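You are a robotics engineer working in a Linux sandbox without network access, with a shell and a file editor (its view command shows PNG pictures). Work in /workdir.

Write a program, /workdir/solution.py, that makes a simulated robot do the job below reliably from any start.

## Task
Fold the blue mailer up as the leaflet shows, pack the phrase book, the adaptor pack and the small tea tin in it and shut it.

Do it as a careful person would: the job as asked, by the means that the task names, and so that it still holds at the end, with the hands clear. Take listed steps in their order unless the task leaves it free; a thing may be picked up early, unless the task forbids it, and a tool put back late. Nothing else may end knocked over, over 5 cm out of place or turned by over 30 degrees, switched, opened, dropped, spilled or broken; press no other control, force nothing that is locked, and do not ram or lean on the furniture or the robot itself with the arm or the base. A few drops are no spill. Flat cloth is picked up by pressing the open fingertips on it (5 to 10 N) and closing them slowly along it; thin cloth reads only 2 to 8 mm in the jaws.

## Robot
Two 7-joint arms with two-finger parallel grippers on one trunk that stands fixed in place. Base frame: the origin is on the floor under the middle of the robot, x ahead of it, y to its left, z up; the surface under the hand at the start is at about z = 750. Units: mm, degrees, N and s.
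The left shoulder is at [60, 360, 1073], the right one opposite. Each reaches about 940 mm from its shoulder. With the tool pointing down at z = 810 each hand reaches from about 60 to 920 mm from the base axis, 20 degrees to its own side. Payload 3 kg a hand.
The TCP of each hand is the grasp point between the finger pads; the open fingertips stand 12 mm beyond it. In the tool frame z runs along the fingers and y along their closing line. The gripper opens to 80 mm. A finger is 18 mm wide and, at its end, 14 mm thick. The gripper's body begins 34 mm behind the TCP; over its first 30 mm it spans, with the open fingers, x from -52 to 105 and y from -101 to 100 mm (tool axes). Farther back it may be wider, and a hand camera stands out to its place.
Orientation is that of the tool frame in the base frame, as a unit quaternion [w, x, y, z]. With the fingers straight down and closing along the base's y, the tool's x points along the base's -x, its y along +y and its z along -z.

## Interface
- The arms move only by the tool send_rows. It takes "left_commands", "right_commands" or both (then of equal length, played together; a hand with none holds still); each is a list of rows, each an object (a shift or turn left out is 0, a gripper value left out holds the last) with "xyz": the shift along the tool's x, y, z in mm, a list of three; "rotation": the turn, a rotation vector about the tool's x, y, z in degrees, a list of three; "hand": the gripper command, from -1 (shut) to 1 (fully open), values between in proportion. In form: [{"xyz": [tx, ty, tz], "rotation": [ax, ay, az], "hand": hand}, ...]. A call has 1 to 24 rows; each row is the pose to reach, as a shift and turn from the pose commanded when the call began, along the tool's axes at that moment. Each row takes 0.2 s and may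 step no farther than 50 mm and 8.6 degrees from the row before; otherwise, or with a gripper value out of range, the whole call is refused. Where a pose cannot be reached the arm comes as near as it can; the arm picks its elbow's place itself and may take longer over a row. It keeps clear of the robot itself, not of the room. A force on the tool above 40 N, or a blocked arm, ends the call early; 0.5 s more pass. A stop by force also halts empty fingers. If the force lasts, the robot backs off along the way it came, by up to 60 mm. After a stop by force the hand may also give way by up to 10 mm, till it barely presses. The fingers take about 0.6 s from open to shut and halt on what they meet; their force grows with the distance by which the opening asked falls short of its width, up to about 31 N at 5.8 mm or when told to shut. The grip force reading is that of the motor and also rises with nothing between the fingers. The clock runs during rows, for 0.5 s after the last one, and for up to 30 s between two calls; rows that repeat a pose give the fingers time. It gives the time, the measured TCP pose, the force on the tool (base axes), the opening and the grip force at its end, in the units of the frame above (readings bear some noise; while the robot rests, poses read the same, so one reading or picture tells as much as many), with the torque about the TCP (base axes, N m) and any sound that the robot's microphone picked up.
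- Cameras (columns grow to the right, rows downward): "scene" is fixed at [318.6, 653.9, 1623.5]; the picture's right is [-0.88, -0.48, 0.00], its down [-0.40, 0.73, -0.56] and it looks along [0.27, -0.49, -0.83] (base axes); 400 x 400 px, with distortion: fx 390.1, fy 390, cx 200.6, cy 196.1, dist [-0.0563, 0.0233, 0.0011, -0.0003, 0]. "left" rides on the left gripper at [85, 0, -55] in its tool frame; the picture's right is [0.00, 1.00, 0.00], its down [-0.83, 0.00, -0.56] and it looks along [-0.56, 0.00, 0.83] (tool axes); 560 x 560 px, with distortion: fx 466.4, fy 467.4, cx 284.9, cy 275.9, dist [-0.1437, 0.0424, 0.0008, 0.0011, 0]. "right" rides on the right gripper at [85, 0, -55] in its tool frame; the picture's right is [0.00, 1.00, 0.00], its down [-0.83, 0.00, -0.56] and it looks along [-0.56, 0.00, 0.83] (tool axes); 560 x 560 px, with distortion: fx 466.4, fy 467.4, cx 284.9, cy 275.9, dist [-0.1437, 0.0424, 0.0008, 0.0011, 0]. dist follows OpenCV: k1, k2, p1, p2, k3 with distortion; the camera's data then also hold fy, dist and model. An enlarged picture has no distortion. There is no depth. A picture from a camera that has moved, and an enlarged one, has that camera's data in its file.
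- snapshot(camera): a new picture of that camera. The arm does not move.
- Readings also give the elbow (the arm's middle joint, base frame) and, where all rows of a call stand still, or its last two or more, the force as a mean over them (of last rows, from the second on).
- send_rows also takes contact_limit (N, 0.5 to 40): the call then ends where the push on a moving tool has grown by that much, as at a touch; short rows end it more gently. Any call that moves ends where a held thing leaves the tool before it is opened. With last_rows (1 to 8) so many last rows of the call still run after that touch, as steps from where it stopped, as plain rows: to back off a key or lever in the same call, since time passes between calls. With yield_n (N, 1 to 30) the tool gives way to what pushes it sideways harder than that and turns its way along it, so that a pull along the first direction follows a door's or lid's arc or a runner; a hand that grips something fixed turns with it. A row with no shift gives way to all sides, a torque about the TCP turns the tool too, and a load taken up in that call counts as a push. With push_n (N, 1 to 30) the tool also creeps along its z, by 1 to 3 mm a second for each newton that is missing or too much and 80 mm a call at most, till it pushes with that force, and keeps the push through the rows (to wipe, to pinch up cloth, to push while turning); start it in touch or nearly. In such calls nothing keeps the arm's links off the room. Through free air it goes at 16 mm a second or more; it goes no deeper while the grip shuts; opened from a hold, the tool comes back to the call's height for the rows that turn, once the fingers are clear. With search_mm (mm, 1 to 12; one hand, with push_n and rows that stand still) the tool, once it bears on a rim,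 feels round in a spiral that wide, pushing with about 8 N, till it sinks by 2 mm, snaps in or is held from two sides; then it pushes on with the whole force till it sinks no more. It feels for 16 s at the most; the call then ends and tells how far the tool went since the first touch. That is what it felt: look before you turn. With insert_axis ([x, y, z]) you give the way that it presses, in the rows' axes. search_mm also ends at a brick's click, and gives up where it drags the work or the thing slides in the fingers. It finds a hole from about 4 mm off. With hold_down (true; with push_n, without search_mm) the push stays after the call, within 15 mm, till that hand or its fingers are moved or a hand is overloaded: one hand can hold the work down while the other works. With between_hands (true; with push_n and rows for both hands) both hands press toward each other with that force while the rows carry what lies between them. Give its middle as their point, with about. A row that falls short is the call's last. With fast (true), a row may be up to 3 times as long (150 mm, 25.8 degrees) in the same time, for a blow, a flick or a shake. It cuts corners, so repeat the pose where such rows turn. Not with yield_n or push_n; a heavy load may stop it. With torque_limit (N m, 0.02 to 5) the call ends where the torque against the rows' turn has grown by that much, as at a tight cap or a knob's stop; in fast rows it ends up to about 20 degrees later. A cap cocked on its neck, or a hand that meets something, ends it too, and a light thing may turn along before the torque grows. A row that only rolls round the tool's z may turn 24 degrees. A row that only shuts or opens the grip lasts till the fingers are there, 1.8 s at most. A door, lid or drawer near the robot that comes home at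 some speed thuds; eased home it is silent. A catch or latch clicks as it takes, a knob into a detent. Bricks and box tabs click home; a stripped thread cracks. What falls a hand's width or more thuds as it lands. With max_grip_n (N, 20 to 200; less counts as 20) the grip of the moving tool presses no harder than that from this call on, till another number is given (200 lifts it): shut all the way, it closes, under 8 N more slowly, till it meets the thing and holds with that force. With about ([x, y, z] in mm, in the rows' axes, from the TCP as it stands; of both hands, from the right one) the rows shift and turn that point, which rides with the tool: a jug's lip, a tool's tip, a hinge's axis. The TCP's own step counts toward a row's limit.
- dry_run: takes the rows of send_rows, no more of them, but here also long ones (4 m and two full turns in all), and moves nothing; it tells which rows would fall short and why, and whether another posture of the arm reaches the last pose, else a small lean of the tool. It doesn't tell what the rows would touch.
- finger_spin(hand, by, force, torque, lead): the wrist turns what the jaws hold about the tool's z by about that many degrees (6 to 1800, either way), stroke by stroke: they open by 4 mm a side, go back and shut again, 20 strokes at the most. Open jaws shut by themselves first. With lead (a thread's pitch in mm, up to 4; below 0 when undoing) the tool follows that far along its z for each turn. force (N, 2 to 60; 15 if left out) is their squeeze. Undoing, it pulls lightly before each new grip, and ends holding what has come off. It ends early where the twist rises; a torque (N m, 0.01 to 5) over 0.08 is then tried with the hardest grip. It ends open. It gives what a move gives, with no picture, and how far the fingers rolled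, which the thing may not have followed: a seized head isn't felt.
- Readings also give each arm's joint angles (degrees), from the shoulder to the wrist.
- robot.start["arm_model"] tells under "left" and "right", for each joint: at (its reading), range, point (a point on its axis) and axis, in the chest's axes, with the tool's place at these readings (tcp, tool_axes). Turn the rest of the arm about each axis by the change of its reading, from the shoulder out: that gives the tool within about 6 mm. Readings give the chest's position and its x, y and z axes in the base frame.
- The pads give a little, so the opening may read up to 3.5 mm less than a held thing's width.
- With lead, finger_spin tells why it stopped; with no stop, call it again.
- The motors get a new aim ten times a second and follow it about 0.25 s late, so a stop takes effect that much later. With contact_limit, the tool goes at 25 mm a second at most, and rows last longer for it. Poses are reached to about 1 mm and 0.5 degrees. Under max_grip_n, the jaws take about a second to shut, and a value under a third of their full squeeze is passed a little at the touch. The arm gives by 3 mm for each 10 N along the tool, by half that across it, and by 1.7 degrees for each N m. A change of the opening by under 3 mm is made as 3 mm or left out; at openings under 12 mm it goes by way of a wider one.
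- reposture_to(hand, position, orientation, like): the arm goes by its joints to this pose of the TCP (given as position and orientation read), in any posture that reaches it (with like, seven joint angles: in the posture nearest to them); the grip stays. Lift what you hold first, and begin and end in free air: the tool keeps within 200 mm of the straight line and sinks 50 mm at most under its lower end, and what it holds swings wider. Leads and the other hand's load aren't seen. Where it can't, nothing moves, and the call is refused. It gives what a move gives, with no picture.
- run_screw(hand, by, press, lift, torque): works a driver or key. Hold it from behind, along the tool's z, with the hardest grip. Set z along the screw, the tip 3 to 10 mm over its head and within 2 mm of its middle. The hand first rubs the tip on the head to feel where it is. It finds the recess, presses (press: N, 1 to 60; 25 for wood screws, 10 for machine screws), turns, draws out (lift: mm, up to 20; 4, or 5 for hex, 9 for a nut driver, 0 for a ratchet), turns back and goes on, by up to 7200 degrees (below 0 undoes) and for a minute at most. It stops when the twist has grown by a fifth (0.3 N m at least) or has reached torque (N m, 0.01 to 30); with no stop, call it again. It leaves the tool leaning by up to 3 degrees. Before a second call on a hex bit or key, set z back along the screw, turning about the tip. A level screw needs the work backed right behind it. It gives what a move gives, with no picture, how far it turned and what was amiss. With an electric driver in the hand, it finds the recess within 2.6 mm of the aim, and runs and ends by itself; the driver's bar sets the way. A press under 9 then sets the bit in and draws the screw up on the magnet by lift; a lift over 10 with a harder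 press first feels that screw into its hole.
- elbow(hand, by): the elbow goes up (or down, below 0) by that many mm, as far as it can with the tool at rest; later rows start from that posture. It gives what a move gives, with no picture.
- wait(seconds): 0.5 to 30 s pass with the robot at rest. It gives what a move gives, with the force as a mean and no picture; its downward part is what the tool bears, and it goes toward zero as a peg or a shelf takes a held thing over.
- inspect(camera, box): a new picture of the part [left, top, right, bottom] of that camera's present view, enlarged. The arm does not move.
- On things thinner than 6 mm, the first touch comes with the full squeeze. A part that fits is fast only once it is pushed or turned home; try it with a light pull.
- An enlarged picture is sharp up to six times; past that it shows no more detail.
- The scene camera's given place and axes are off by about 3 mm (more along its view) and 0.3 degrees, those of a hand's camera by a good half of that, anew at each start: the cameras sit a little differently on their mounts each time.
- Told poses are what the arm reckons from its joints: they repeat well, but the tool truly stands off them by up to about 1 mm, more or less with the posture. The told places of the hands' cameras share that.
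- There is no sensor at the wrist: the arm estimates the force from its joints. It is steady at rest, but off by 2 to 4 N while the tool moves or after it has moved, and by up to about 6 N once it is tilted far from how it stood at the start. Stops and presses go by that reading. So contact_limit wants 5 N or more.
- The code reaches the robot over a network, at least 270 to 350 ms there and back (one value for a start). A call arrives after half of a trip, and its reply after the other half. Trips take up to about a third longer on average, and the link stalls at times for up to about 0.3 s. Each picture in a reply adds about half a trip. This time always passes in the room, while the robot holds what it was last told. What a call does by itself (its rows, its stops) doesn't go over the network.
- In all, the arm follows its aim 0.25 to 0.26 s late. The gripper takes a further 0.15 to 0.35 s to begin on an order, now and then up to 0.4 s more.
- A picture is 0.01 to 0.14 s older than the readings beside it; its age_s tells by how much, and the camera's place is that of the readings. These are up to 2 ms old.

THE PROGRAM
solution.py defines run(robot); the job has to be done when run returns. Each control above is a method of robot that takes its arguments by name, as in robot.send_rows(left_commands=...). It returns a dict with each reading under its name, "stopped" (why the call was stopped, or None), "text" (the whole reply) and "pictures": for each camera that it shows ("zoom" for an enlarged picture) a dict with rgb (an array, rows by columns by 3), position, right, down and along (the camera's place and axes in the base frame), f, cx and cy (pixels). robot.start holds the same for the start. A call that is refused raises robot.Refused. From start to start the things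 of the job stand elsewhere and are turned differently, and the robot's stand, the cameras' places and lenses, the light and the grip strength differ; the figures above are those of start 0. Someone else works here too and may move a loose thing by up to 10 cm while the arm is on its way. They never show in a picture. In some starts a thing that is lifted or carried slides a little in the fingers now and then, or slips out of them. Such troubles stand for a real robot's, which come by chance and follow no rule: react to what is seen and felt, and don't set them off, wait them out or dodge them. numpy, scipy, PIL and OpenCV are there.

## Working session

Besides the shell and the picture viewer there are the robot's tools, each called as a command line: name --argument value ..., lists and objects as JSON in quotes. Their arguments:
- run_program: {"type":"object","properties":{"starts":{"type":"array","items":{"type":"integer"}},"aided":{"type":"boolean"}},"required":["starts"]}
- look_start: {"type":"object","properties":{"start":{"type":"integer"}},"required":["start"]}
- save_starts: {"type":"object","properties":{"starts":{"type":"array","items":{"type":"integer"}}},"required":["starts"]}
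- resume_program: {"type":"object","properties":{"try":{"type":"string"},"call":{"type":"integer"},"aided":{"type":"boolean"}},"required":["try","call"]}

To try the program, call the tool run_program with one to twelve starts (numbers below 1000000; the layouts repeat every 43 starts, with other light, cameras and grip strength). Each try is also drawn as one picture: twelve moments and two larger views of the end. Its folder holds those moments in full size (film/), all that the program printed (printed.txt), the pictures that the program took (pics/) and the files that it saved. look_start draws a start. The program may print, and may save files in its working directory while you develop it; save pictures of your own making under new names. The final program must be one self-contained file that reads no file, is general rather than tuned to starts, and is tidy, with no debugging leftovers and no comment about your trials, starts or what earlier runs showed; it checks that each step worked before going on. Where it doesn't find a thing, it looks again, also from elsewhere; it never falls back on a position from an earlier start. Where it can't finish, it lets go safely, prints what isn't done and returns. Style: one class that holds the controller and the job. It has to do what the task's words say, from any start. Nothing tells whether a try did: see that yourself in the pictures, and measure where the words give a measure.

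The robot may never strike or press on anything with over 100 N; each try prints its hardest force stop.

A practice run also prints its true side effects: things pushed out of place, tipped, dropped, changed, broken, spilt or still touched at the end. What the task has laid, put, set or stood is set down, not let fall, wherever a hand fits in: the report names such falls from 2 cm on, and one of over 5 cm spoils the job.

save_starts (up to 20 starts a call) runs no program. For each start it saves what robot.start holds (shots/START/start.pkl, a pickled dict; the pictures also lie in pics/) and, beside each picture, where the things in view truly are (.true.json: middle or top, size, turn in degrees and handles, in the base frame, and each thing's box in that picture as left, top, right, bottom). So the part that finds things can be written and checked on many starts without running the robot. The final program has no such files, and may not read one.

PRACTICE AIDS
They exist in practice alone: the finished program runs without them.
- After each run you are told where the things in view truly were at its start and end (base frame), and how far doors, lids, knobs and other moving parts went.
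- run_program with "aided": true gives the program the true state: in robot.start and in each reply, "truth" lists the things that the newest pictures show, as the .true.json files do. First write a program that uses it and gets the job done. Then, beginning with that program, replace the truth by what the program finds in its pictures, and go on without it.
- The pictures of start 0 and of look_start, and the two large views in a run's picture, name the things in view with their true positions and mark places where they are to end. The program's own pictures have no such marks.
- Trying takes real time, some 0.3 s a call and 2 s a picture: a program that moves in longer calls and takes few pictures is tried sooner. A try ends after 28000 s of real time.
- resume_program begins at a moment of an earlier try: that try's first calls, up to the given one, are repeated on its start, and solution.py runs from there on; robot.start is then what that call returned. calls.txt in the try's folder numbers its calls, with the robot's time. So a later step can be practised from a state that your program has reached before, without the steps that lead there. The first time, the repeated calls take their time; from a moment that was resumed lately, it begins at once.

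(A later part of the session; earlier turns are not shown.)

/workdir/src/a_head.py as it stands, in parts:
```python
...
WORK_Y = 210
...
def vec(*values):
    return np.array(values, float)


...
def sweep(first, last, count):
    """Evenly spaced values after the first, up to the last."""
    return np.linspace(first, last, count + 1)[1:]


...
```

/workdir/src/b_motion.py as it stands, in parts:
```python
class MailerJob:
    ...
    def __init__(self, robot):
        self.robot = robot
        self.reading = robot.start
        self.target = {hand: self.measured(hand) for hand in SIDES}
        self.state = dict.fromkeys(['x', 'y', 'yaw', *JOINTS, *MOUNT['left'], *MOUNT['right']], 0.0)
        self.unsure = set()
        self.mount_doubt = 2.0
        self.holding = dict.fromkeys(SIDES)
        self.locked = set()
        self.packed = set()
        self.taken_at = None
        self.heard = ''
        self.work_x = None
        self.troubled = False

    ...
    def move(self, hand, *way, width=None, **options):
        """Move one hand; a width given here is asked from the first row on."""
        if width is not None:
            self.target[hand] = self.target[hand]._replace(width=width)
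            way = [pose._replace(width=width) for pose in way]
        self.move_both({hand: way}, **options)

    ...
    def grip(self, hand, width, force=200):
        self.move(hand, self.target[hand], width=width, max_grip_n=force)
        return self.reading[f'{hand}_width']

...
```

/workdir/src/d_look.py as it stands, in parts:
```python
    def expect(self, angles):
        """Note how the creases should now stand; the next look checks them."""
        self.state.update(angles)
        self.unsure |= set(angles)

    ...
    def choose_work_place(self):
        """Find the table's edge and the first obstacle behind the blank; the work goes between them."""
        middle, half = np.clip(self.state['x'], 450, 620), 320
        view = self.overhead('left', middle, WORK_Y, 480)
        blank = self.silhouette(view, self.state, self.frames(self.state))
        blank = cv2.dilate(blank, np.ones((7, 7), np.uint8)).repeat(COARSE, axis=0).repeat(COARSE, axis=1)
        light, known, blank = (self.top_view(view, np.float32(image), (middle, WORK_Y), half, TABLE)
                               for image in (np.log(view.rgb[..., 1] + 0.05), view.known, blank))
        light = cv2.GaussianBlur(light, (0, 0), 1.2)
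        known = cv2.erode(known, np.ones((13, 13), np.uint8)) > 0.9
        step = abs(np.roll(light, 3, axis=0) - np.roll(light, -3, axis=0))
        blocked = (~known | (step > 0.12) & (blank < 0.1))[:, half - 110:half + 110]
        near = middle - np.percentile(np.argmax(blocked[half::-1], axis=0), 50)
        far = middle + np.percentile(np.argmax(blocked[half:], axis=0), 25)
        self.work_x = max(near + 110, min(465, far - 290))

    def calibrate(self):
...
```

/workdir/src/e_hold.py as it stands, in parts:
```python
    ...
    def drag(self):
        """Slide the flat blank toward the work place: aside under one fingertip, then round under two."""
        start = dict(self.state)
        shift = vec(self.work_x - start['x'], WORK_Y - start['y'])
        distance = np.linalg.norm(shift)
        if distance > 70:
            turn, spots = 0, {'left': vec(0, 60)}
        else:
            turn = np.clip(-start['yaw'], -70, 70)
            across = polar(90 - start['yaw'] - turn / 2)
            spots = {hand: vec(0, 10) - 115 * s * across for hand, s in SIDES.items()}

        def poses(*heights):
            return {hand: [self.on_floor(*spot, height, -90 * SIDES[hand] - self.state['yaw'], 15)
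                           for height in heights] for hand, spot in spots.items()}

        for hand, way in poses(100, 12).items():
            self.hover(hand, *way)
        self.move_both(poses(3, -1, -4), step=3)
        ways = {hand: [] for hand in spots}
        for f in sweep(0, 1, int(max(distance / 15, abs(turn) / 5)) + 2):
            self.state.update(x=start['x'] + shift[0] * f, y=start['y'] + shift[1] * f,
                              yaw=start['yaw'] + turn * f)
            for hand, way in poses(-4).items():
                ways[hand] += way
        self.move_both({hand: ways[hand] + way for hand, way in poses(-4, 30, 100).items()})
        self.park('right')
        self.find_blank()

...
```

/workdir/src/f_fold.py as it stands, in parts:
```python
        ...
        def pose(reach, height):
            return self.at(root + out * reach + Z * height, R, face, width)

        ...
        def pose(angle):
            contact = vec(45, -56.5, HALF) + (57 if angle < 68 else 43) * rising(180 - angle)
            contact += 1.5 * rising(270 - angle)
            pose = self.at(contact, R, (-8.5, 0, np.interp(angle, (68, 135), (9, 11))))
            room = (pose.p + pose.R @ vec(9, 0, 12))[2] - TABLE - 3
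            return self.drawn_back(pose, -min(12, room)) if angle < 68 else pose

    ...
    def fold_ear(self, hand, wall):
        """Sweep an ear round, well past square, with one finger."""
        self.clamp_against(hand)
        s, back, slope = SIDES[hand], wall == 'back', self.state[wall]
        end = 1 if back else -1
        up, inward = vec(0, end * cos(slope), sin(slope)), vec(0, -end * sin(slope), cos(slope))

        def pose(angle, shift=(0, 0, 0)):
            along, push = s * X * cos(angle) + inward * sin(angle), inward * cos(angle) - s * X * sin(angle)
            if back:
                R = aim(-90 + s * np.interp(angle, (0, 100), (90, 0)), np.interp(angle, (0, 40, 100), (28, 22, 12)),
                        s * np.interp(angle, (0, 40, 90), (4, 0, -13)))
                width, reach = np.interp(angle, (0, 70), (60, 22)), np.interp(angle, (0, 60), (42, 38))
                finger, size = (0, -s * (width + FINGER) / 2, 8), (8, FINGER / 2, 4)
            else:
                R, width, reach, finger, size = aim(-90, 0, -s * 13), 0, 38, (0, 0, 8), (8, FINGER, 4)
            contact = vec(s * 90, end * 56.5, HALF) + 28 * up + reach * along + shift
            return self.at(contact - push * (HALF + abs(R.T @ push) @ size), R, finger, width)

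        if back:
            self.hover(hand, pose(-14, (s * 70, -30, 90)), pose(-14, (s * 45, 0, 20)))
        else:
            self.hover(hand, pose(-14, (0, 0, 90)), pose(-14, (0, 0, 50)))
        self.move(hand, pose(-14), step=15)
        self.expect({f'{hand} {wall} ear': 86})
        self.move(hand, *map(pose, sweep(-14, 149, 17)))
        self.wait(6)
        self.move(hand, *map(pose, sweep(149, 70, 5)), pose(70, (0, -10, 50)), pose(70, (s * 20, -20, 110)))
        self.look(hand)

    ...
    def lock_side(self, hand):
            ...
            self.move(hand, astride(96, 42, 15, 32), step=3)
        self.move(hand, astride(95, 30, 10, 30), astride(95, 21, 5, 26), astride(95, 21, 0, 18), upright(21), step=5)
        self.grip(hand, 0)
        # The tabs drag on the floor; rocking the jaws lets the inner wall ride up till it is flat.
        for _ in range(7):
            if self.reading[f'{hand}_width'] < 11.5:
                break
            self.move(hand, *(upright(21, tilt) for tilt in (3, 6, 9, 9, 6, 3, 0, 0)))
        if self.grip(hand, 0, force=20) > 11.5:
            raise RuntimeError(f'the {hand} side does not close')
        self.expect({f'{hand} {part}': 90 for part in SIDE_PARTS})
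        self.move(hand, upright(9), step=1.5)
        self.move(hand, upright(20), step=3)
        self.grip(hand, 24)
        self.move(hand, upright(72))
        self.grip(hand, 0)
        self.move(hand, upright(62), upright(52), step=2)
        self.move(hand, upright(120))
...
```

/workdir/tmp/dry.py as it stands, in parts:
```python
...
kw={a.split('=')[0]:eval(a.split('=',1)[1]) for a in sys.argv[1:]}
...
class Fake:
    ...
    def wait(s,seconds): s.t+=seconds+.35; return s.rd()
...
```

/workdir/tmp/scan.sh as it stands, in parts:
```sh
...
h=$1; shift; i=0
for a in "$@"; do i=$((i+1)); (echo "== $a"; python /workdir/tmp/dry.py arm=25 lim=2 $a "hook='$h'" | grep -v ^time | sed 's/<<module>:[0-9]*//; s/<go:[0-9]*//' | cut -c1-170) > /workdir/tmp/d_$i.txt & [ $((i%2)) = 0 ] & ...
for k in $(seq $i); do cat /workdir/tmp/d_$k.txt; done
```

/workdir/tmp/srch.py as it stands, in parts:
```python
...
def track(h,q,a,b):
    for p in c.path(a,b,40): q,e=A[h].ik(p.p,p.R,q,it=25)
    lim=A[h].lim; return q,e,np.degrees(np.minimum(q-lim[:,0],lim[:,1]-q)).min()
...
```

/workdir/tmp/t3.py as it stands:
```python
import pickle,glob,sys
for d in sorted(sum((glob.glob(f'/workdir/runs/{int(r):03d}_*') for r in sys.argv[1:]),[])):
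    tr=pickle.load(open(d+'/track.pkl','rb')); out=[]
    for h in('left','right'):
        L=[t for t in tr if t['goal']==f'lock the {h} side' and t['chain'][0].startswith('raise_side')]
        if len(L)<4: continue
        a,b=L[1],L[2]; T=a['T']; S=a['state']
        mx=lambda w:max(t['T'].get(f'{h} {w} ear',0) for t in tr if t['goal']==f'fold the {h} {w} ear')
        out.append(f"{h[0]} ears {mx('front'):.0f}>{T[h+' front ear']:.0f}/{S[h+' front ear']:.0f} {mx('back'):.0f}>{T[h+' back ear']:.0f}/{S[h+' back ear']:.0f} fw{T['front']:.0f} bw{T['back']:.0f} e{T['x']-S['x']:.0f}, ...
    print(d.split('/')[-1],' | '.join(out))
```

```bash
cd /workdir; cat src/h_pack.py src/y_run.py src/z_dev.py; cat tmp/mk.py tmp/sum.sh tmp/lg.sh tmp/pk.sh
```

```text
    # ------------------------------------------------------------------ packing

    def spot(self, name, view, centre, half, foot):
        """Place and turn of a gift whose top shows in a square of the view, or None."""
        gift, lit = GIFTS[name], np.isin(range(3), GIFTS[name].channels)
        tint = np.maximum(view.rgb[..., lit].min(axis=2) - view.rgb[..., ~lit].max(axis=2, initial=0), 0)
        tint = np.float64(self.top_view(view, tint * view.known, centre, half + 55, foot + gift.height))
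        tint = cv2.GaussianBlur(tint, (0, 0), 1)
        grid, best = np.dstack(np.mgrid[-55:56, -55:56]), (0.62, None)

        def mean(image, weights):
            return cv2.filter2D(image, -1, weights / area.sum())[55:-55, 55:-55]

        for yaw in range(0, 360, 9 if half > 100 else 4) if gift.pattern[0][3] else [0]:
            x, y = np.moveaxis(grid @ rotation(Z * yaw)[:2, :2], -1, 0)
            area, shades = np.zeros(x.shape), np.full(x.shape, float(gift.pattern[0][4]))
            for x0, y0, wide, long, shade in gift.pattern:
                depth = np.minimum(wide - abs(x - x0), long - abs(y - y0)) if long else wide - np.hypot(x - x0, y - y0)
                shades += (shade - shades) * np.clip(depth + 0.5, 0, 1)
                area[depth > 0] = 1
            shades = cv2.GaussianBlur(shades, (0, 0), 1)
            shades = (shades - shades[area > 0].mean()) / shades[area > 0].std() * area
            match = mean(tint, shades) / np.sqrt(mean(tint ** 2, area) - mean(tint, area) ** 2 + 0.03 ** 2)
            peak = np.unravel_index(np.argmax(match), match.shape)
            if match[peak] > best[0]:
                best = match[peak], vec(*(vec(*centre[:2]) + peak - half), yaw)
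        return best[1]

    def find_gift(self, name):
        """Look for a gift on the right of the table, then on the way to the mailer and round it."""
        x, y = self.state['x'], self.state['y']
        for centre, lean in (((600, -280), -15), ((x, y - 110), -25), ((470, -330), -25), ((760, -330), -5),
                             ((x + 150, y - 200), -15), ((x - 20, y), -25)):
            self.travel('right', self.viewpoint(vec(*centre, TABLE), 180, lean, 430))
            place = self.spot(name, self.picture('right'), centre, 250, TRAY)
            if place is not None:
                return place
        raise RuntimeError(f'the {name} is not in sight')

    def in_mailer(self, place):
        origin, heading = self.place()
        return place is not None and (abs((place[:2] - origin[:2]) @ heading[:2, :2]) < (80, 50)).all()

    def pick(self, name, place):
        """Take a gift across its width, after a last look from just above it."""
        gift, round_gift = GIFTS[name], not GIFTS[name].pattern[0][3]

        def pose(height):
            camera = 180 if round_gift else (place[2] - 25) % 180 + 115
            return Pose(vec(*place[:2], TRAY + 16 + height), aim(camera))

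        for _ in range(4):
            self.hover('right', pose(100), width=80)
            last, place = place, self.spot(name, self.picture('right'), place, 100, TRAY)
            if place is None:
                raise RuntimeError(f'the {name} is no longer there')
            if np.linalg.norm((place - last)[:2]) < 20:
                break
        self.hover('right', pose(28), width=gift.width + 22)
        if self.feel('right', pose(0)) > 6:
            raise RuntimeError(f'the fingers came down on something at the {name}')
        self.taken_at = pose(0)
        self.grip('right', 0, force=20)
        self.holding['right'] = name
        self.move('right', pose(32), step=12)
        self.check_hold(name)

    def check_hold(self, name):
        if abs(self.reading['right_width'] + 1 - GIFTS[name].width) > 5:
            raise RuntimeError(f'the {name} is not in the jaws')

    def set_down(self, pose):
        """Lower what the right hand holds till it stands, let it go and back out."""
        if self.feel('right', pose) > 30:
            raise RuntimeError('the gift has landed on an edge')
        self.holding['right'] = None
        self.grip('right', self.reading['right_width'] + 9)
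        self.hover('right', self.drawn_back(self.target['right']._replace(width=None), 100), step=15)

    def put_back(self, hand):
        """Return a gift that is still in the jaws to where it was taken."""
        pose = self.measured(hand)
        if self.holding[hand] in GIFTS and pose.width > 20:
            height = max(pose.p[2], TABLE + 110) if pose.p[2] > TRAY + 60 or self.in_mailer(pose.p) else TRAY + 50
            self.move(hand, Pose(vec(*pose.p[:2], height), pose.R),
                      Pose(vec(*self.taken_at.p[:2], height), self.taken_at.R))
            self.set_down(self.drawn_back(self.taken_at, -3))

    def stow(self, name):
        """Carry a gift low to the mailer, set it down in its slot and see where it lies."""
        gift = GIFTS[name]
        x, z, tilt = gift.slot
        level, tilted, foot = aim(-90), aim(-90, 0, tilt), vec(0, 0, 16)
        self.move('right', self.at((230, -25, 38), level, foot), step=30)
        self.check_hold(name)
        self.look('left')
        self.move('right', self.at((170, -20, 78), level, foot), self.at((x, -8, 78), level, foot),
                  self.at((x, -4, 72), tilted, foot), step=30)
        self.check_hold(name)
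        self.set_down(self.at((x, -4, z - 1 + gift.width / 2 * abs(sin(tilt))), tilted, foot))
        slot = self.at((x, -4, z), level, TCP).p
        place = self.spot(name, self.picture('right'), slot, 70, slot[2])
        self.move('right', self.at((200, -30, 130), level))
        return place

    def pack(self, name):
        self.let_go('right')
        self.look('left')
        place = self.find_gift(name)
        if not self.in_mailer(place):
            self.pick(name, place)
            place = self.stow(name)
        if self.in_mailer(place):
            self.packed.add(name)

    # ------------------------------------------------------------------ the job

    def back_off(self):
        """After trouble: free both hands, whatever they touch, and take them aside."""
        def rise(hand):
            pose = self.measured(hand)
            self.move(hand, Pose(vec(*pose.p[:2], max(pose.p[2], TABLE + 220)), pose.R))

        for hand in SIDES:
            for step in (self.put_back, lambda hand: self.let_go(hand, anyhow=True), rise, self.park):
                with suppress(RuntimeError, self.robot.Refused):
                    self.settle(hand)
                    step(hand)

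    def ensure(self, goal, done, step, tries=4):
        """Repeat a step till its result shows; tell whether it did."""
        for _ in range(tries):
            try:
                if self.troubled:
                    self.troubled = False
                    self.back_off()
                    self.look_again()
                if done():
                    return True
                step()
            except (RuntimeError, self.robot.Refused) as trouble:
                print(f'{goal}: {trouble}')
                self.troubled = True
        return not self.troubled and done()

    def look_again(self):
        if any(self.state[key] for key in JOINTS):
            self.unsure = self.loose_joints()
            self.look('left', 'right')
        else:
            self.find_blank()

    def goals(self):
        """The job in its order: each goal, how to tell that it is reached, and the step toward it."""
        angle = self.state

        def at_work_place():
            return np.hypot(angle['x'] - self.work_x, angle['y'] - WORK_Y) < 14 and abs(angle['yaw']) < 6

        def survey():
            self.park('right')
            self.find_blank()
            self.choose_work_place()

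        yield 'find the blank', lambda: self.work_x is not None, survey
        yield 'bring the blank to the work place', at_work_place, self.drag, 12
        yield 'check the cameras', lambda: self.mount_doubt < 1, self.calibrate
        yield 'lift the front wall', lambda: angle['front'] > 15, self.lift_front
        yield 'fold the front wall', lambda: angle['front'] > 60, self.fold_front
        yield 'lift the lid', lambda: self.point('tuck', 0, 278)[2] > 35, self.lift_lid
        yield 'pull the back wall up', lambda: angle['back'] > 25, self.pull_back_wall
        yield 'fold the back wall', lambda: angle['back'] > 58, self.fold_back
        yield 'stand both walls upright', lambda: angle['front'] > 82, self.set_walls
        yield 'turn the mailer', lambda: abs(angle['yaw'] + 90) < 8, self.turn_round
        for hand, walls in (('left', ('front', 'back')), ('right', ('back', 'front'))):
            for wall in walls:
                yield (f'fold the {hand} {wall} ear', lambda: angle[f'{hand} {wall} ear'] > 65,
                       lambda: self.fold_ear(hand, wall))
            yield (f'lift the {hand} side', lambda: self.point(f'{hand} inner', 215 * SIDES[hand], 0)[2] > 14,
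                   lambda: self.lift_side(hand))
            yield f'lock the {hand} side', lambda: hand in self.locked, lambda: self.lock_side(hand)
        for hand in ('right', 'left'):
            yield f'fold the {hand} wing', lambda: angle[f'{hand} wing'] > 48, lambda: self.roll_wing(hand)
        yield 'fold the tuck', lambda: angle['tuck'] > 55, self.roll_tuck
        for name in GIFTS:
            yield f'pack the {name}', lambda: name in self.packed, lambda: self.pack(name), 8
        yield ('set the wings', lambda: min(angle['left wing'], angle['right wing']) > 87 and angle['lid'] > 8,
               self.set_wings)
        yield 'shut the lid', lambda: angle['lid'] > 85, self.shut

    def run(self):
        for goal in self.goals():
            if not self.ensure(*goal):
                print(f'Not done: could not {goal[0]}, nor do what follows it.')
                break
        else:
            print('The mailer is folded, packed and shut.')
        self.back_off()


def run(robot):
    MailerJob(robot).run()


# ---------------------------------------------------------------------- development only
import pickle, sys, time, copy
SHORT = {'front': 'fw', 'back': 'bw', 'lid': 'l', 'tuck': 'tf', **{f'{h} {a}': h[0] + b for h in SIDES for a, b in (
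    ('front ear', 'fe'), ('back ear', 'be'), ('wall', 'ow'), ('top', 'wt'), ('inner', 'iw'), ('wing', 'lw'))}}
LONG = {v: k for k, v in SHORT.items()}
RESUME = None
UNTIL = None
HOOK = None


class Spy:
    def __init__(s, robot):
        s.r, s.start, s.Refused, s.n, s.T, s.job, s.pics = robot, robot.start, robot.Refused, 0, {}, None, {}
        s.f = open('dev.txt', 'w'); s.t = 0; s.now = {}; s.track = []

    def log(s, *a):
        print(*a, file=s.f, flush=True)

    def truth(s, r):
        s.now = {}
        for t in r.get('truth') or []:
            n = t['name']
            if n == 'blue mailer': s.now.update(x=t['centre'][0], y=t['centre'][1], yaw=t['yaw'], z=t['centre'][2] - 751, tilt=t['tilt'])
            elif 'now' in t and n.startswith('blue mailer '): s.now[LONG[''.join(w[0] for w in n.split()[2:])]] = t['now']
            elif n in ('phrase book', 'adaptor pack', 'small tea tin', 'gift tray'): s.now[n] = t
        s.T.update(s.now)

    def __getattr__(s, k):
        def call(**kw):
            f, chain = sys._getframe(1), []
            while f and f.f_code.co_name not in ('ensure', 'run'):
                if f.f_code.co_name not in ('move', 'move_both', 'hover', '<lambda>', '<listcomp>'):
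                    chain.append(f'{f.f_code.co_name}:{f.f_lineno}')
                f = f.f_back
            s.n += 1
            try:
                r = getattr(s.r, k)(**kw)
            except s.Refused as e:
                s.log(s.n, 'REFUSED', '<'.join(chain[:2]), e); raise
            s.truth(r); j = s.job
            if k == 'snapshot':
                s.pics[kw['camera']] = dict(pic=r['pictures'][kw['camera']], reading={a: b for a, b in j.reading.items() if a not in ('pictures', 'truth')}, truth=dict(s.T), n=s.n)
                pickle.dump({**s.pics[kw['camera']], 'hand': kw['camera'], 'state': dict(j.state), 'unsure': set(j.unsure), 'chain': chain, 'doubt': j.mount_doubt, 'locked': set(j.locked)}, open(f'pic{s.n:03d}.pkl', 'wb'))
                return r
            s.t = r['time_s']; M = rotation(Z * j.state['yaw']); g = lambda v: ','.join('%.0f' % x for x in v); out = []
            for h in SIDES:
                rows = kw.get(h + '_commands'); F = M.T @ vec(*r[h + '_wrist_force'])
                if rows:
                    e = vec(*r[h + '_position']) - (j.target[h].p + j.target[h].R @ vec(*rows[-1]['xyz']))
                    out.append(f"{h[0].upper()}{len(rows)} e{g(M.T @ e)} F{g(F)} w{r[h + '_width']:.1f} g{r[h + '_grasp_force']:.0f}")
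                elif np.linalg.norm(F) > 4: out.append(f'{h[0]}F{g(F)}')
            T = s.now
            tr = ''
            if 'x' in T: tr = g([*(M.T @ vec(T['x'] - j.state['x'], T['y'] - j.state['y'], T['z'])), (T['yaw'] - j.state['yaw'] + 180) % 360 - 180, T['tilt']])
            tr += ' ' + ' '.join(f'{SHORT[a]}={T[a]:.0f}' for a in JOINTS if abs(T.get(a, 0)) > 1.5 and not (a.split()[0] in j.locked and not a.endswith('wing')))
            if k in ('reposture_to', 'elbow'): out.append(g(j.reading[kw['hand'] + '_joint angles']) + ' > ' + g(r[kw['hand'] + '_joint angles']))
            extra = [l[:160] for l in r['text'].split('\n') if 'heard' in l or 'short by' in l]
            s.log(s.n, f'{s.t:.0f}s', '<'.join(chain[:2]), k if k != 'send_rows' else '', *out, '|', tr, *extra, *(['STOP', r['stopped'][:150]] if r['stopped'] else []))
            s.track.append(dict(n=s.n, chain=chain, vars=j.kept(), goal=j.goal, T=dict(s.T), state=dict(j.state), reading={a: b for a, b in r.items() if a not in ('pictures', 'truth', 'text')}))
            return r
        return call


class Dev(MailerJob):
    KEEP = ('state', 'unsure', 'mount_doubt', 'holding', 'locked', 'work_x', 'troubled', 'target', 'packed', 'taken_at')

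    def __init__(s, robot):
        spy = Spy(robot); super().__init__(spy); spy.job = s; s.marks = {}; spy.truth(robot.start)
        if RESUME:
            for k, v in RESUME['vars'].items():
                if k == 'target': v = {h: Pose(np.array(p[0]), np.array(p[1]), p[2]) for h, p in v.items()}
                setattr(s, k, v)
            spy.n = RESUME['n']; spy.T.update(RESUME['T'])
            if 'left_position' not in s.reading: s.reading = robot.wait(seconds=0.5); spy.n += 1

    def fit(s, views, start, *a, **k):
        t0 = time.process_time(); state, share = super().fit(views, start, *a, **k); T = s.robot.T
        if 'x' in T:
            d = rotation(Z * T['yaw']).T @ vec(state['x'] - T['x'], state['y'] - T['y'], 0)
            err = '%.1f,%.1f,%.1f ' % (d[0], d[1], (state['yaw'] - T['yaw'] + 180) % 360 - 180)
            err += ' '.join(f'{SHORT[a]}={state[a]:.0f}/{T.get(a, np.nan):.0f}' for a in JOINTS if a in s.unsure or abs(state[a] - T.get(a, state[a])) > 2.5)
        else: err = '%.0f,%.0f,%.0f ' % (state['x'], state['y'], state['yaw']) + ' '.join(f'{SHORT[a]}={state[a]:.0f}' for a in JOINTS if abs(state[a]) > 1)
        s.robot.log(f'   FIT {s.robot.n} {"".join(v.hand[0] for v in views)} share {share:.2f} {err} ({time.process_time() - t0:.1f}s)')
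        return state, share

    def spot(s, name, view, centre, half, foot):
        p = super().spot(name, view, centre, half, foot); t = s.robot.now.get(name)
        s.robot.log(f'   SPOT {s.robot.n} {name}', None if p is None else np.round(p).tolist(), t and (t['centre'], t['yaw'], t.get('tilt')))
        return p

    def goals(s):
        skip = RESUME and RESUME['goal']
        for goal in super().goals():
            if skip and goal[0] != skip: continue
            skip = None
            if goal[0] == UNTIL: s.save(goal[0]); raise SystemExit
            def step(goal=goal):
                s.save(goal[0]); s.robot.log('##', goal[0], 'after call', s.robot.n, *(','.join('%.0f' % v for v in s.reading[h + '_joint angles']) for h in SIDES)); goal[2]()
            yield (goal[0], goal[1], step, *goal[3:])

    goal = None

    def kept(s):
        v = {k: copy.deepcopy(getattr(s, k)) for k in s.KEEP if hasattr(s, k)}
        v['target'] = {h: (p.p.tolist(), p.R.tolist(), p.width) for h, p in v['target'].items()}
        v['taken_at'] = None
        return v

    def save(s, goal):
        s.goal = goal
        s.marks[s.robot.n] = dict(goal=goal, n=s.robot.n, vars=s.kept(), T=dict(s.robot.T))
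        pickle.dump(s.marks, open('marks.pkl', 'wb'))


def run(robot):
    job = Dev(robot)
    try:
        HOOK(job) if HOOK else job.run()
    except SystemExit:
        pass
    finally:
        pickle.dump(job.robot.track, open('track.pkl', 'wb'))
        print('calls', job.robot.n, 'time', job.robot.t)
"""mk.py [final] [from=RUN:call|RUN:goal-substring] [until=goal] [hook=file] -> solution.py"""
import sys,glob,pickle,numpy as np
np.set_printoptions(legacy='1.25') if np.__version__[0]=='2' else None
kw=dict((a.split('=',1)+[''])[:2] for a in sys.argv[1:])
src=''.join(open(f).read() for f in sorted(glob.glob('/workdir/src/[a-y]_*.py')))
if 'final' not in kw:
    dev=open('/workdir/src/z_dev.py').read()
    if 'from' in kw:
        run,key=kw['from'].split(':'); d=glob.glob(f'/workdir/runs/{int(run.split("_")[0]):03d}_*'+("start"+run.split("_")[1] if "_" in run else ""))[0]; M=pickle.load(open(d+'/marks.pkl','rb'))
        if key.isdigit() and int(key) not in M:   # any call: the targets are those of the call after it
            tr=pickle.load(open(d+'/track.pkl','rb')); i=max(i for i,t in enumerate(tr) if t['n']<=int(key)); t=tr[min(i+1,len(tr)-1)]
            M[int(key)]=dict(goal=t['goal'],n=int(key),vars=t['vars'],T=tr[i]['T'])
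        m=M[int(key)] if key.isdigit() else next(v for v in M.values() if key in v['goal'])
        if 'goal' in kw: m['goal']=kw['goal']
        dev=dev.replace('RESUME = None',f'RESUME = pickle.loads({pickle.dumps(m)!r})'); print('resume',d.split('/')[-1],'call',m['n'],m['goal'])
    if 'until' in kw: dev=dev.replace('UNTIL = None',f'UNTIL = {kw["until"]!r}')
    if 'hook' in kw: dev=dev.replace('HOOK = None',open(kw['hook']).read())
    src+=dev
open('/workdir/solution.py','w').write(src); compile(src,'s','exec')
#!/bin/bash
# sum.sh RUN : repeats, stops and low fits of each start
for d in /workdir/runs/$(printf %03d $1)_*; do echo "== ${d##*_}: $(grep '^##' $d/dev.txt | sed 's/ after.*//; s/## //' | uniq -c | awk '$1>1{$1=$1"x"; printf "%s; ", $0}') lowfits: $(grep -h FIT $d/dev.txt | awk '$5<0.68{printf "%s:%s ", $2,$5}' | cut -c1-150)"
grep "short by\|REFUS\|STOP" $d/dev.txt | grep -v "changed by as much" | sed 's/|.* \(left\|right\) hand out of reach, approached as far as the arm can//; s/|.*STOP stopped in//; s/(the readings.*//; s/(1 is at the shoulder)//' | cut -c1-${W:-190} | head -${N:-5}; done
#!/bin/bash
# lg.sh RUN [from] [to]   (env S=start suffix, W=width, ALL=1, K=keep regex)
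f=$(ls -d /workdir/runs/$(printf %03d $1)_*${S}| head -1)/dev.txt
awk -v a=${2:-0} -v b=${3:-99999} -v all=${ALL:-0} -v k="${K:-.}" '{ if ($1 ~ /^[0-9]+$/) n=$1; if (n<a || n>b) next; if ($0 ~ /STOP|short by|REFUSED|heard|^##/) {print; next}; if (!all && $3 ~ /^(park|overhead|look|let_go|back_off|pin|travel|wait|calibrate)[:_]/) next; if ($0 ~ k) print }' $f | sed 's/<step:[0-9]*//; s/  */ /g; s/-0,/0,/g; s/,-0 /,0 /g; s/ ([0-9.]*s)$//; s/stopped in //; s/ (the readings are.*//; s/ out of reach, approached as far as the arm can//' | uniq | cut -c1-${W:-170}
#!/bin/bash
# pk.sh RUNDIR from to : packing log without the mailer's angles
awk -v a=$2 -v b=$3 '{ if ($1 ~ /^[0-9]+$/) n=$1; if (n>=a && n<=b) print }' /workdir/runs/$1/dev.txt | grep -v "travel:\|FIT\|back_off\|rise:" | sed 's/| \([^ ]*\).*STOP stopped in/\1 STOP/; s/| \([^ ]*\) .*\(heard.*\)/\1 \2/; s/| \([^ ]*\) .*=[-0-9]*/\1/; s/; the commanded.*//; s/ [lr]F[-0-9,]*//; s/(right hand): //; s/the force on the tool changed by as much as was asked/touch/; s/\.0//g; s/  */ /g; s/ after call.*//' | cut -c1-150
```

```bash
cd /workdir; S=start4 W=230 tmp/lg.sh 93 255 292 | cut -c1-230; python - <<'E'
import pickle,glob
for d in sorted(glob.glob('/workdir/runs/09[13]_*')):
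    M=pickle.load(open(d+'/marks.pkl','rb')); print(d.split('/')[-1], round(list(M.values())[-1]['vars']['work_x']), end='; ')
E
```

```text
256 559s lift_side:949 lF-1,-1,12 R6 e-1,1,0 F-2,-1,2 w0.0 g27 | 0,-3,1,0,0 fw=89 bw=90 l=-14 rwt=29 riw=4
 FIT 258 r share 0.95 0.4,2.8,0.3 tf=-9/-14 row=0/5 rwt=34/29 riw=0/4
## lock the right side after call 258 40,11,-25,157,88,30,-152 80,8,-41,122,18,47,-63
259 566s raise_side:973<lock_side:996 lF1,-1,11 R13 e1,0,0 F0,0,2 w0.0 g27 | 0,-3,1,0,0 fw=89 bw=90 rfe=81 rwt=29 riw=4
260 568s raise_side:974<lock_side:996 lF1,-2,12 R4 e-1,0,0 F0,-1,2 w0.0 g28 | 0,-3,1,0,0 fw=89 rfe=81 rbe=84 rwt=29 riw=4
261 571s raise_side:975<lock_side:996 lF0,-1,12 R13 e-1,0,1 F0,1,2 w50.0 g0 | 0,-3,1,0,0 fw=89 rfe=81 rbe=84 row=22 rwt=78 riw=13
262 573s raise_side:977<lock_side:996 lF0,-1,11 R6 e0,0,1 F-2,0,2 w61.9 g0 | 0,-3,1,0,0 fw=89 rfe=81 rbe=84 row=6 rwt=105 riw=11
263 576s lock_side:997 lF-1,0,11 R6 e2,1,3 F7,0,6 w34.3 g3 | -1,-2,1,1,0 fw=89 rfe=108 rbe=111 row=26 rwt=118 riw=10
264 578s lock_side:1000 lF-1,-1,11 R3 e0,0,1 F4,-1,4 w31.5 g1 | -1,-2,1,1,0 fw=89 rfe=103 rbe=104 row=18 rwt=130 riw=10
265 580s lock_side:1001 lF-1,-1,11 R8 e-1,0,1 F-2,-1,2 w18.5 g0 | -1,-3,1,1,0 fw=89 rfe=98 rbe=98 rwt=151 riw=10
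266 582s grip:305<lock_side:1002 lF1,0,10 R1 e-2,0,4 F-2,-2,7 w2.8 g35 | 0,-2,0,1,0 fw=89 rfe=92 rbe=91 rwt=120 riw=43
267 583s grip:305<lock_side:1008 lF2,1,9 R1 e-2,0,4 F-2,-3,7 w2.8 g21 | 0,-2,0,1,0 fw=89 rfe=92 rbe=92 rwt=120 riw=43
268 586s lock_side:1011 lF1,6,9 R8 e-3,1,14 F2,-8,28 w3.1 g22 | 0,-2,0,1,0 fw=90 rfe=93 rbe=93 rwt=122 riw=42
269 588s lock_side:1012 lF2,3,10 R4 e-3,0,3 F-2,0,6 w3.1 g22 | 0,-3,1,0,0 fw=90 rfe=93 rbe=93 rwt=122 riw=43
270 589s grip:305<lock_side:1013 lF1,-1,11 R1 e-2,-1,3 F-1,1,3 w24.1 g0 | 0,-3,1,0,0 fw=89 rfe=94 rbe=94 rwt=127 riw=36
271 590s lock_side:1014 lF1,-1,11 R2 e0,-1,1 F0,-1,2 w24.1 g0 | 0,-3,1,0,0 fw=89 rfe=81 rbe=84 row=8 rwt=83 riw=21
272 592s grip:305<lock_side:1015 lF2,-1,10 R1 e0,0,1 F0,-1,3 w0.0 g27 | 0,-3,1,0,0 fw=89 rfe=81 rbe=84 row=8 rwt=82 riw=21
273 595s lock_side:1016 lF1,-1,10 R10 e0,0,1 F-1,0,2 w0.0 g27 | 0,-3,1,0,0 fw=89 rfe=81 rbe=84 row=8 rwt=82 riw=21
274 596s lock_side:1017 lF1,-1,10 R2 e-1,-1,0 F-1,0,1 w0.0 g28 | 0,-3,1,0,0 fw=89 l=-13 rfe=81 rbe=84 riw=21
 FIT 276 r share 0.85 1.0,2.9,0.1 tf=-9/-14 rfe=81/81 rbe=84/84 row=8/8 rwt=67/82 riw=42/21
## lock the right side after call 276 40,11,-25,157,88,30,-152 84,8,-46,123,19,46,-63
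277 603s raise_side:968<lock_side:996 lF1,-2,12 R13 e0,0,-1 F-1,1,2 w63.7 g0 | -1,-3,1,0,0 fw=89 rfe=81 rbe=84 rwt=82 riw=21
278 607s raise_side:969<lock_side:996 lF2,-1,9 R13 e1,0,0 F-1,-2,3 w63.7 g0 | -1,-3,1,0,0 fw=89 rfe=81 rbe=84 row=13 rwt=97 riw=22
279 609s lock_side:997 lF2,-1,10 R6 e0,0,1 F-2,0,1 w34.6 g0 | -1,-3,1,0,0 fw=89 rfe=88 rbe=88 row=14 rwt=112 riw=25
280 611s lock_side:1000 lF1,-1,10 R3 e0,0,0 F0,-1,4 w31.5 g1 | -1,-3,1,0,0 fw=89 rfe=90 rbe=90 row=12 rwt=117 riw=27
281 613s lock_side:1001 lF1,-1,10 R8 e1,0,1 F-1,-1,2 w17.5 g0 | -1,-3,1,0,0 fw=89 rfe=96 rbe=96 rwt=132 riw=32
282 614s grip:305<lock_side:1002 lF3,0,8 R1 e-1,0,2 F-2,-5,6 w2.8 g35 | 0,-3,0,0,0 fw=89 rfe=91 rbe=91 rwt=113 riw=53
283 616s grip:305<lock_side:1008 lF2,-1,10 R1 e-1,0,2 F-3,-2,4 w2.8 g21 | 0,-3,1,0,0 fw=89 rfe=91 rbe=91 rwt=113 riw=53
284 618s lock_side:1011 lF3,4,8 R8 e-2,0,12 F1,-6,27 w3.1 g21 | 0,-3,0,0,0 fw=90 rfe=92 rbe=92 rwt=115 riw=51
285 620s lock_side:1012 lF3,2,9 R4 e-2,0,2 F-5,1,4 w2.8 g21 | 0,-3,1,0,0 fw=90 rfe=92 rbe=92 rwt=115 riw=52
286 622s grip:305<lock_side:1013 lF3,0,9 R1 e0,0,1 F-2,0,2 w24.1 g0 | 0,-3,1,0,0 fw=89 rfe=94 rbe=94 rwt=120 riw=46
287 623s lock_side:1014 lF3,1,7 R2 e1,0,0 F-1,0,3 w23.8 g0 | 0,-3,1,0,0 fw=89 rfe=81 rbe=84 row=7 rwt=83 riw=28
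288 624s grip:305<lock_side:1015 lF3,0,9 R1 e0,0,1 F0,0,2 w0.0 g27 | 0,-3,1,0,0 fw=89 rfe=81 rbe=84 row=7 rwt=82 riw=28
289 627s lock_side:1016 lF3,0,9 R10 e0,0,1 F0,0,1 w0.0 g27 | 0,-3,1,0,0 fw=89 rfe=81 rbe=84 row=7 rwt=82 riw=28
290 628s lock_side:1017 lF3,-1,9 R2 e1,0,1 F-1,-1,3 w0.0 g27 | 0,-3,1,0,0 fw=89 l=-13 rfe=81 rbe=84 riw=28
 FIT 292 r share 0.85 -0.2,2.7,0.2 tf=-10/-14 rfe=80/81 rbe=83/84 row=6/7 rwt=68/82 riw=45/28
## lock the right side after call 292 40,11,-25,157,88,30,-152 87,9,-49,122,20,47,-65
091_start0 465; 091_start1 436; 091_start2 472; 091_start3 465; 093_start10 471; 093_start13 467; 093_start20 522; 093_start23 471; 093_start25 393; 093_start28 519; 093_start4 471; 093_start6 568; 
```

```bash
cd /workdir; cat tmp/dry.py; python tmp/t3.py 93
```

```text
"""offline check of src/: clearances (hand-hand, table, panels) and reach.  args: X=465 only=(names) draw=((func,line),..)"""
import sys,pickle,glob; sys.path.insert(0,'/workdir/tmp')
import numpy as np, geo, kin, caps
from scipy.spatial.transform import Rotation as Rot
kw={a.split('=')[0]:eval(a.split('=',1)[1]) for a in sys.argv[1:]}
src=''.join(open(f).read() for f in sorted(glob.glob('/workdir/src/[a-y]_*.py'))); LINES=src.split('\n')
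G={}; exec(compile(src,'sol','exec'),G); J=G['MailerJob']
st=pickle.load(open('/workdir/shots/18/start.pkl','rb'))
NAME={'front':'fw','back':'bw','lid':'l','tuck':'tf',**{f'{h} {a}':h[0]+b for h in('left','right') for a,b in (('front ear','fe'),('back ear','be'),('wall','ow'),('top','wt'),('inner','iw'),('wing','lw'))}}
class Fake:
    Refused=KeyError
    def __init__(s):
        s.arm={h:kin.Arm(st,h) for h in ('left','right')}; s.q={h:s.arm[h].q0.copy() for h in s.arm}; s.gf={h:0 for h in s.arm}
        q=lambda v:Rot.from_quat([*v[1:],v[0]]).as_matrix()
        s.P={h:[np.array(st[h+'_position']),q(st[h+'_orientation']),80.] for h in s.arm}; s.start=s.rd(); s.t=0; s.n=0; s.ims=[]; s.Q={}; s.on=True
    def rd(s):
        L={'stopped':None,'text':'heard click'}
        for h,(p,R,w) in s.P.items():
            x,y,z,q=Rot.from_matrix(R).as_quat(); L.update({h+'_position':list(p),h+'_orientation':[q,x,y,z],h+'_width':max(w,2.6),h+'_wrist_force':[0,0,0],h+'_grasp_force':20*(w<1),h+'_elbow':[0,0,0],h+'_joint angles':np.degrees(s.q[h]).tolist()})
        return L
    def send_rows(s,left_commands=None,right_commands=None,**k):
        rows={h:r for h,r in (('left',left_commands),('right',right_commands)) if r}; P0={h:list(s.P[h]) for h in rows}; c=s.c; W={}
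        f=sys._getframe(1); chain=[]
        while f and f.f_code.co_name not in('ensure','run'):
            if f.f_code.co_name not in('<listcomp>','move','move_both','hover','grip','pinch','<lambda>','look_'): chain.append((f.f_code.co_name,f.f_lineno))
            f=f.f_back
        show=not kw.get('only') or any(n in kw['only'] for n,_ in chain)
        def note(k,v,j):
            if k not in W or v<W[k][0]: W[k]=(v,j)
        n=len(next(iter(rows.values()))); s.t+=.85+.2*n; s.n+=1; now={NAME[k]:c.state[k] for k in NAME}
        moving={NAME[k] for k in c.unsure if abs(now[NAME[k]]-s.Q.get(NAME[k],0))>3} if chain[0][0]!='look' else set()
        for _ in range(4): moving|={k for k,v in geo.PAN.items() if v[0] in moving}
        o,M=c.place()
        for j in range(n):
            for h,r in rows.items():
                p,R,w=P0[h]; r=r[j]; s.P[h]=[p+R@np.array(r['xyz']),R@G['rotation'](np.array(r['rotation'])),(r['hand']+1)*40 if 'hand' in r else s.P[h][2]]
                s.q[h],e=s.arm[h].ik(*s.P[h][:2],s.q[h],it=25); lim=s.arm[h].lim; m=np.degrees(np.minimum(s.q[h]-lim[:,0],lim[:,1]-s.q[h]))
                if e>2: note(h[0]+'REACH',-e,j)
                if m.min()<4: note(h[0]+'J%d'%(m.argmin()+1),m.min(),j)
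            if not show: continue
            d,a_,b_=caps.gap(s.q['left'],s.q['right'])
            if d<kw.get('arm',30): note('ARM '+a_+'/'+b_,d,j)
            H=[(M.T@(p-o),M.T@R,w) for p,R,w in s.P.values()]
            for k_,d in geo.clear(now,H,16).items():
                own=k_[2][:2]!='o.'
                if own and (d>kw.get('lim',5) or k_[2] in moving or 'lr'[k_[0]] not in [h[0] for h in rows] or chain[0][0] in('drag','turn_round')): continue
                if own and k_[1][:3] in('tip','mid','up+','up-') and (d>-5.5 or chain[0][0] in ('pin','lift_edge','let_go')) and chain[0][0] not in('look','park') and not kw.get('tips'): continue
                note('lr'[k_[0]]+'.'+k_[1]+'/'+k_[2],d,j)
        if kw.get('j') and show and n>kw['j']: W['q'+' '.join(','.join('%.0f'%v for v in np.degrees(s.q[h])) for h in s.q)]=(0,0)
        if W and show: print('<'.join(f'{a}:{b}' for a,b in chain),' '.join(f'{k}:{v:.0f}@{j}' for k,(v,j) in sorted(W.items())))
        if chain[0][1] in kw.get('draw',()): s.ims.append(geo.draw({**now,**kw.get('q',{})},H,**kw.get('view',{})))
        return s.rd()
    def wait(s,seconds): s.t+=seconds+.35; return s.rd()
    def elbow(s,hand,by):
        a=s.arm[hand]; q=s.q[hand]
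        for _ in range(60):
            t,Q,P,Z=a.fk(q); n=np.linalg.svd(np.r_[np.cross(Z,t-P).T/300,Z.T])[2][-1]; g=(a.fk(q+.01*n)[2][3,2]-P[3,2])/.01
            q2,e=a.ik(*s.P[hand][:2],q+n*np.clip(g/600,-.08,.08),it=5)
            if e<1: q=q2
        s.q[hand]=q; return s.rd()
    def reposture_to(s,hand,position,orientation,like):
        s.P[hand][:2]=np.array(position),Rot.from_quat([*orientation[1:],orientation[0]]).as_matrix()
        s.q[hand],e=s.arm[hand].ik(*s.P[hand][:2],np.radians(like),it=200); s.t+=2; return s.rd()
F=Fake()
class Dry(J):
    def picture(s,h): F.t+=.5; return None
    def fit(s,views,start,*a,**k): F.Q={NAME[k]:s.state[k] for k in NAME}; return dict(start),1
    def refit(s,views): return (dict(s.state) if s.state['x'] else {**s.state,**dict(zip(('x','y','yaw'),kw.get('at',(560,50,-100))))}),1
    def choose_work_place(s): s.work_x=kw.get('X',465)
    def spot(s,name,view,centre,half,foot):
        if half==30: return None
        return np.array([*centre[:2],0]) if half==70 else np.array(kw.get('item',(600,-280,60.)))
    def check_hold(s,name): pass
c=F.c=Dry(F)
if 'hook' in kw: exec(open(kw['hook']).read())
c.run(); print('time %.0f calls %d'%(F.t,F.n))
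if F.ims: geo.cv2.imwrite('/workdir/tmp/o.png',np.hstack(F.ims))
093_start10 l ears 143>83/81 141>82/82 fw85 bw90 e1,2 -> 83/47 | r ears 143>83/83 140>82/82 fw89 bw90 e1,0 -> 83/44
093_start13 l ears 142>82/81 143>83/83 fw85 bw90 e-0,2 -> 87/41 | r ears 142>82/83 141>83/83 fw89 bw90 e-0,-0 -> 81/48
093_start20 l ears 141>82/80 141>81/80 fw86 bw90 e-1,2 -> 84/47 | r ears 141>83/83 142>83/83 fw89 bw90 e-3,-0 -> 83/46
093_start23 l ears 141>82/81 139>80/80 fw86 bw90 e-1,1 -> 85/45 | r ears 141>82/81 142>83/82 fw89 bw90 e-2,-1 -> 82/47
093_start25 l ears 141>82/80 140>81/80 fw86 bw90 e-1,4 -> 87/45
093_start28 l ears 141>82/81 139>80/80 fw85 bw90 e0,1 -> 84/45 | r ears 140>81/80 138>81/82 fw90 bw89 e-1,-0 -> 74/57
093_start4 l ears 142>83/82 140>81/81 fw86 bw90 e-1,2 -> 84/47 | r ears 138>81/81 143>84/84 fw89 bw90 e-3,0 -> 22/78
093_start6 l ears 140>82/81 140>80/80 fw85 bw90 e0,0 -> 82/46 | r ears 142>83/83 137>80/80 fw89 bw90 e0,-1 -> 80/50
```

```bash
cd /workdir; for d in runs/093_*; do echo -n "${d##*_}: "; grep "grip:305<lock_side:1008" $d/dev.txt | grep -o "w[0-9.]* g" | tr '\n' ' '; echo; done
python - <<'E'
import re
p='/workdir/src/f_fold.py'; s=open(p).read()
s=s.replace("""        self.expect({f'{hand} {wall} ear': 86})
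        self.move(hand, *map(pose, sweep(-14, 149, 17)))
        self.wait(6)
        self.move(hand, *map(pose, sweep(149, 70, 5)), pose(70, (0, -10, 50)), pose(70, (s * 20, -20, 110)))
""","""        last = 158 if self.state[f'{hand} {wall} ear'] > 65 else 153
        self.expect({f'{hand} {wall} ear': 88})
        self.move(hand, *map(pose, sweep(-14, last, 18)))
        self.wait(6)
        self.move(hand, *map(pose, sweep(last, 70, 6)), pose(70, (0, -10, 50)), pose(70, (s * 20, -20, 110)))
""")
s=s.replace('''"""Sweep an ear round, well past square, with one finger."""''','''"""Sweep an ear round so far that it stays square; one that stands out would jam the side wall."""''')
s=s.replace("""        if self.grip(hand, 0, force=20) > 11.5:
""","""        if not 6 < self.grip(hand, 0, force=20) < 11.5:
""")
open(p,'w').write(s)
p='/workdir/src/y_run.py'; s=open(p).read()
s=s.replace("angle[f'{hand} {wall} ear'] > 65","angle[f'{hand} {wall} ear'] > 83")
open(p,'w').write(s)
p='/workdir/src/d_look.py'; s=open(p).read()
s=s.replace("        self.work_x = max(near + 110, min(465, far - 290))\n","        self.turn_x, self.work_x = (max(near + 110, min(465, far - room)) for room in (290, 240))\n")
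open(p,'w').write(s)
p='/workdir/src/a_head.py'; s=open(p).read()
s=s.replace("        self.work_x = None\n","        self.turn_x = self.work_x = None\n")
open(p,'w').write(s)
p='/workdir/src/e_hold.py'; s=open(p).read()
s=s.replace("""        shift = vec(self.work_x - start['x'], WORK_Y - start['y'])
""","""        goal_x = self.turn_x if abs(start['yaw']) > 45 else self.work_x
        shift = vec(goal_x - start['x'], WORK_Y - start['y'])
""")
open(p,'w').write(s)
p='/workdir/src/z_dev.py'; s=open(p).read()
s=s.replace("'work_x', 'troubled'","'work_x', 'turn_x', 'troubled'")
open(p,'w').write(s)
p='/workdir/tmp/dry.py'; s=open(p).read()
s=s.replace("s.work_x=kw.get('X',465)","s.turn_x=s.work_x=kw.get('X',465)")
open(p,'w').write(s)
E
python tmp/dry.py X=465 arm=25 lim=2 "only=('fold_ear',)"; grep -h "^##\|FIT" runs/093_start25/dev.txt | head -14 | cut -c1-120
```

```text
start10: w9.2 g w9.2 g 
start13: w9.2 g w9.2 g 
start20: w9.5 g w9.5 g 
start23: w9.6 g w9.3 g 
start25: w9.4 g 
start28: w9.4 g w9.4 g 
start4: w9.4 g w2.8 g w2.8 g w2.8 g w2.8 g 
start6: w9.2 g w9.5 g 
fold_ear:935 l.body/o.block:14@17
lock the left side: the left side does not close
lock the left side: the left side does not close
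lock the left side: the left side does not close
lock the left side: the left side does not close
Not done: could not lock the left side, nor do what follows it.
time 533 calls 226
## find the blank after call 0 12,4,6,111,-1,64,19 -1,-13,0,136,0,57,-2
   FIT 3 l share 0.97 -0.5,1.9,0.6  (0.1s)
   FIT 3 l share 0.97 -0.6,1.8,0.6  (0.1s)
## bring the blank to the work place after call 5 9,5,6,101,8,107,15 22,-21,3,149,2,52,-66
   FIT 11 l share 0.92 -0.1,2.3,0.4  (0.1s)
   FIT 11 l share 0.92 -0.1,2.3,0.4  (0.1s)
## bring the blank to the work place after call 11 -10,-6,26,116,11,102,14 22,-21,3,149,2,52,-66
   FIT 18 l share 0.89 0.5,1.7,0.0  (0.1s)
   FIT 18 l share 0.89 0.5,1.7,0.0  (0.1s)
## bring the blank to the work place after call 18 3,-6,13,117,10,102,15 27,-21,-2,149,-1,52,-64
   FIT 25 l share 0.90 0.6,1.4,-0.3  (0.1s)
   FIT 25 l share 0.90 0.5,1.4,-0.3  (0.1s)
## check the cameras after call 25 6,-6,10,116,10,102,15 27,-21,-3,149,-1,52,-64
   FIT 36 llrr share 0.95 0.4,-0.9,-0.4  (0.4s)
```

```bash
cd /workdir; tmp/pk.sh 093_start13 385 425; for s in 6 10 20 23 28; do grep SPOT runs/093_start$s/dev.txt | tail -12 | awk '{$1="";print}' | cut -c1-100 | awk 'NR%3==0'; python - <<E
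import pickle
t=pickle.load(open('/workdir/runs/093_start$s/track.pkl','rb'))[-1]; print({k:round(t['T'][k]) for k in('x','y','yaw')})
E
done
```

```text
385 828s pick:1219<pack:1271 R2 e-1,-1,-0 F0,-1,-0 w61.7 g0 -1,-0,0,0,0
386 831s feel:282<pick:1220 R6 e-1,0,0 F-1,0,1 w61.7 g0 -1,-0,0,0,0
387 833s grip:305<pick:1223 R1 e-1,0,1 F-1,-1,4 w38.9 g22 -1,-0,0,0,0
388 834s pick:1225<pack:1271 R3 e-0,0,-0 F0,-1,-1 w38.9 g22 -1,-0,0,0,0
389 837s stow:1254<pack:1272 R8 e-1,0,-1 F1,-1,1 w38.9 g22 -1,-0,0,0,0
392 841s stow:1257<pack:1272 R12 e131,-12,6 F-0,-0,0 w0 g18 -1,-0,0,-0,0 STOP row 6 the held thing left the tool
393 844s stow:1257<pack:1272 R7 e0,0,0 F-0,-0,0 w0 g18 -1,-0,0,-0,0
398 851s grip:305<let_go:635 R1 e0,0,0 F1,-0,0 w22.1 g0 -1,-0,0,-0,0
## pack the adaptor pack
 SPOT 410 adaptor pack None ([472, 49, 759], -82, 0)
 SPOT 412 adaptor pack [473, 48, 279] ([472, 49, 759], -82, 0)
413 883s pick:1213<pack:1271 R6 e-1,-0,-1 F0,-1,1 w79.9 g0 -1,-1,0,0,0
 SPOT 414 adaptor pack [471, 47, 280] ([472, 49, 759], -82, 0)
415 886s pick:1219<pack:1271 R2 e-0,1,0 F0,-2,2 w62 g0 -1,-1,0,0,0
416 888s feel:282<pick:1220 R6 e-2,0,6 F1,-1,2 w62 g0 -1,1,0,0,0 STOP row 6 touch
 343 phrase book [558.0, 169.0, 276.0] ([559.0, 168.0, 761.0], -82.0, 0)
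 373 adaptor pack [670.0, -221.0, 0.0] ([669.0, -221.0, 763.0], -2.0, 0)
 392 small tea tin [645.0, -356.0, 0.0] ([643.0, -355.0, 762.0], 2.0, 0)
{'x': 550, 'y': 203, 'yaw': -81}
 355 phrase book [466.0, 169.0, 276.0] ([467.0, 169.0, 761.0], -82.0, 0)
 374 adaptor pack [459.0, 230.0, 276.0] ([460.0, 231.0, 762.0], -84.0, 0)
 394 small tea tin [466.0, 170.0, 0.0] ([465.0, 171.0, 777.0], -62.0, 0)
{'x': 458, 'y': 203, 'yaw': -82}
 346 phrase book [527.0, 178.0, 96.0] ([523.0, 178.0, 761.0], 96.0, 0)
 365 adaptor pack [516.0, 240.0, 96.0] ([513.0, 242.0, 762.0], 97.0, 0)
 384 small tea tin [525.0, 180.0, 0.0] ([520.0, 181.0, 777.0], 111.0, 0)
{'x': 516, 'y': 214, 'yaw': -82}
 356 phrase book [467.0, 175.0, 276.0] ([467.0, 175.0, 761.0], -82.0, 0)
 378 adaptor pack [459.0, 238.0, 276.0] ([459.0, 238.0, 762.0], -84.0, 0)
 413 small tea tin None ([487.0, -45.0, 759.0], -119.0, 0)
 429 small tea tin [469.0, 177.0, 0.0] ([467.0, 177.0, 777.0], -112.0, 0)
{'x': 458, 'y': 213, 'yaw': -82}
 335 phrase book [518.0, 172.0, 280.0] ([517.0, 174.0, 761.0], -81.0, 0)
 354 adaptor pack [506.0, 236.0, 280.0] ([505.0, 239.0, 762.0], -82.0, 0)
 374 small tea tin [520.0, 178.0, 0.0] ([517.0, 179.0, 777.0], -92.0, 0)
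{'x': 513, 'y': 202, 'yaw': -81}
```

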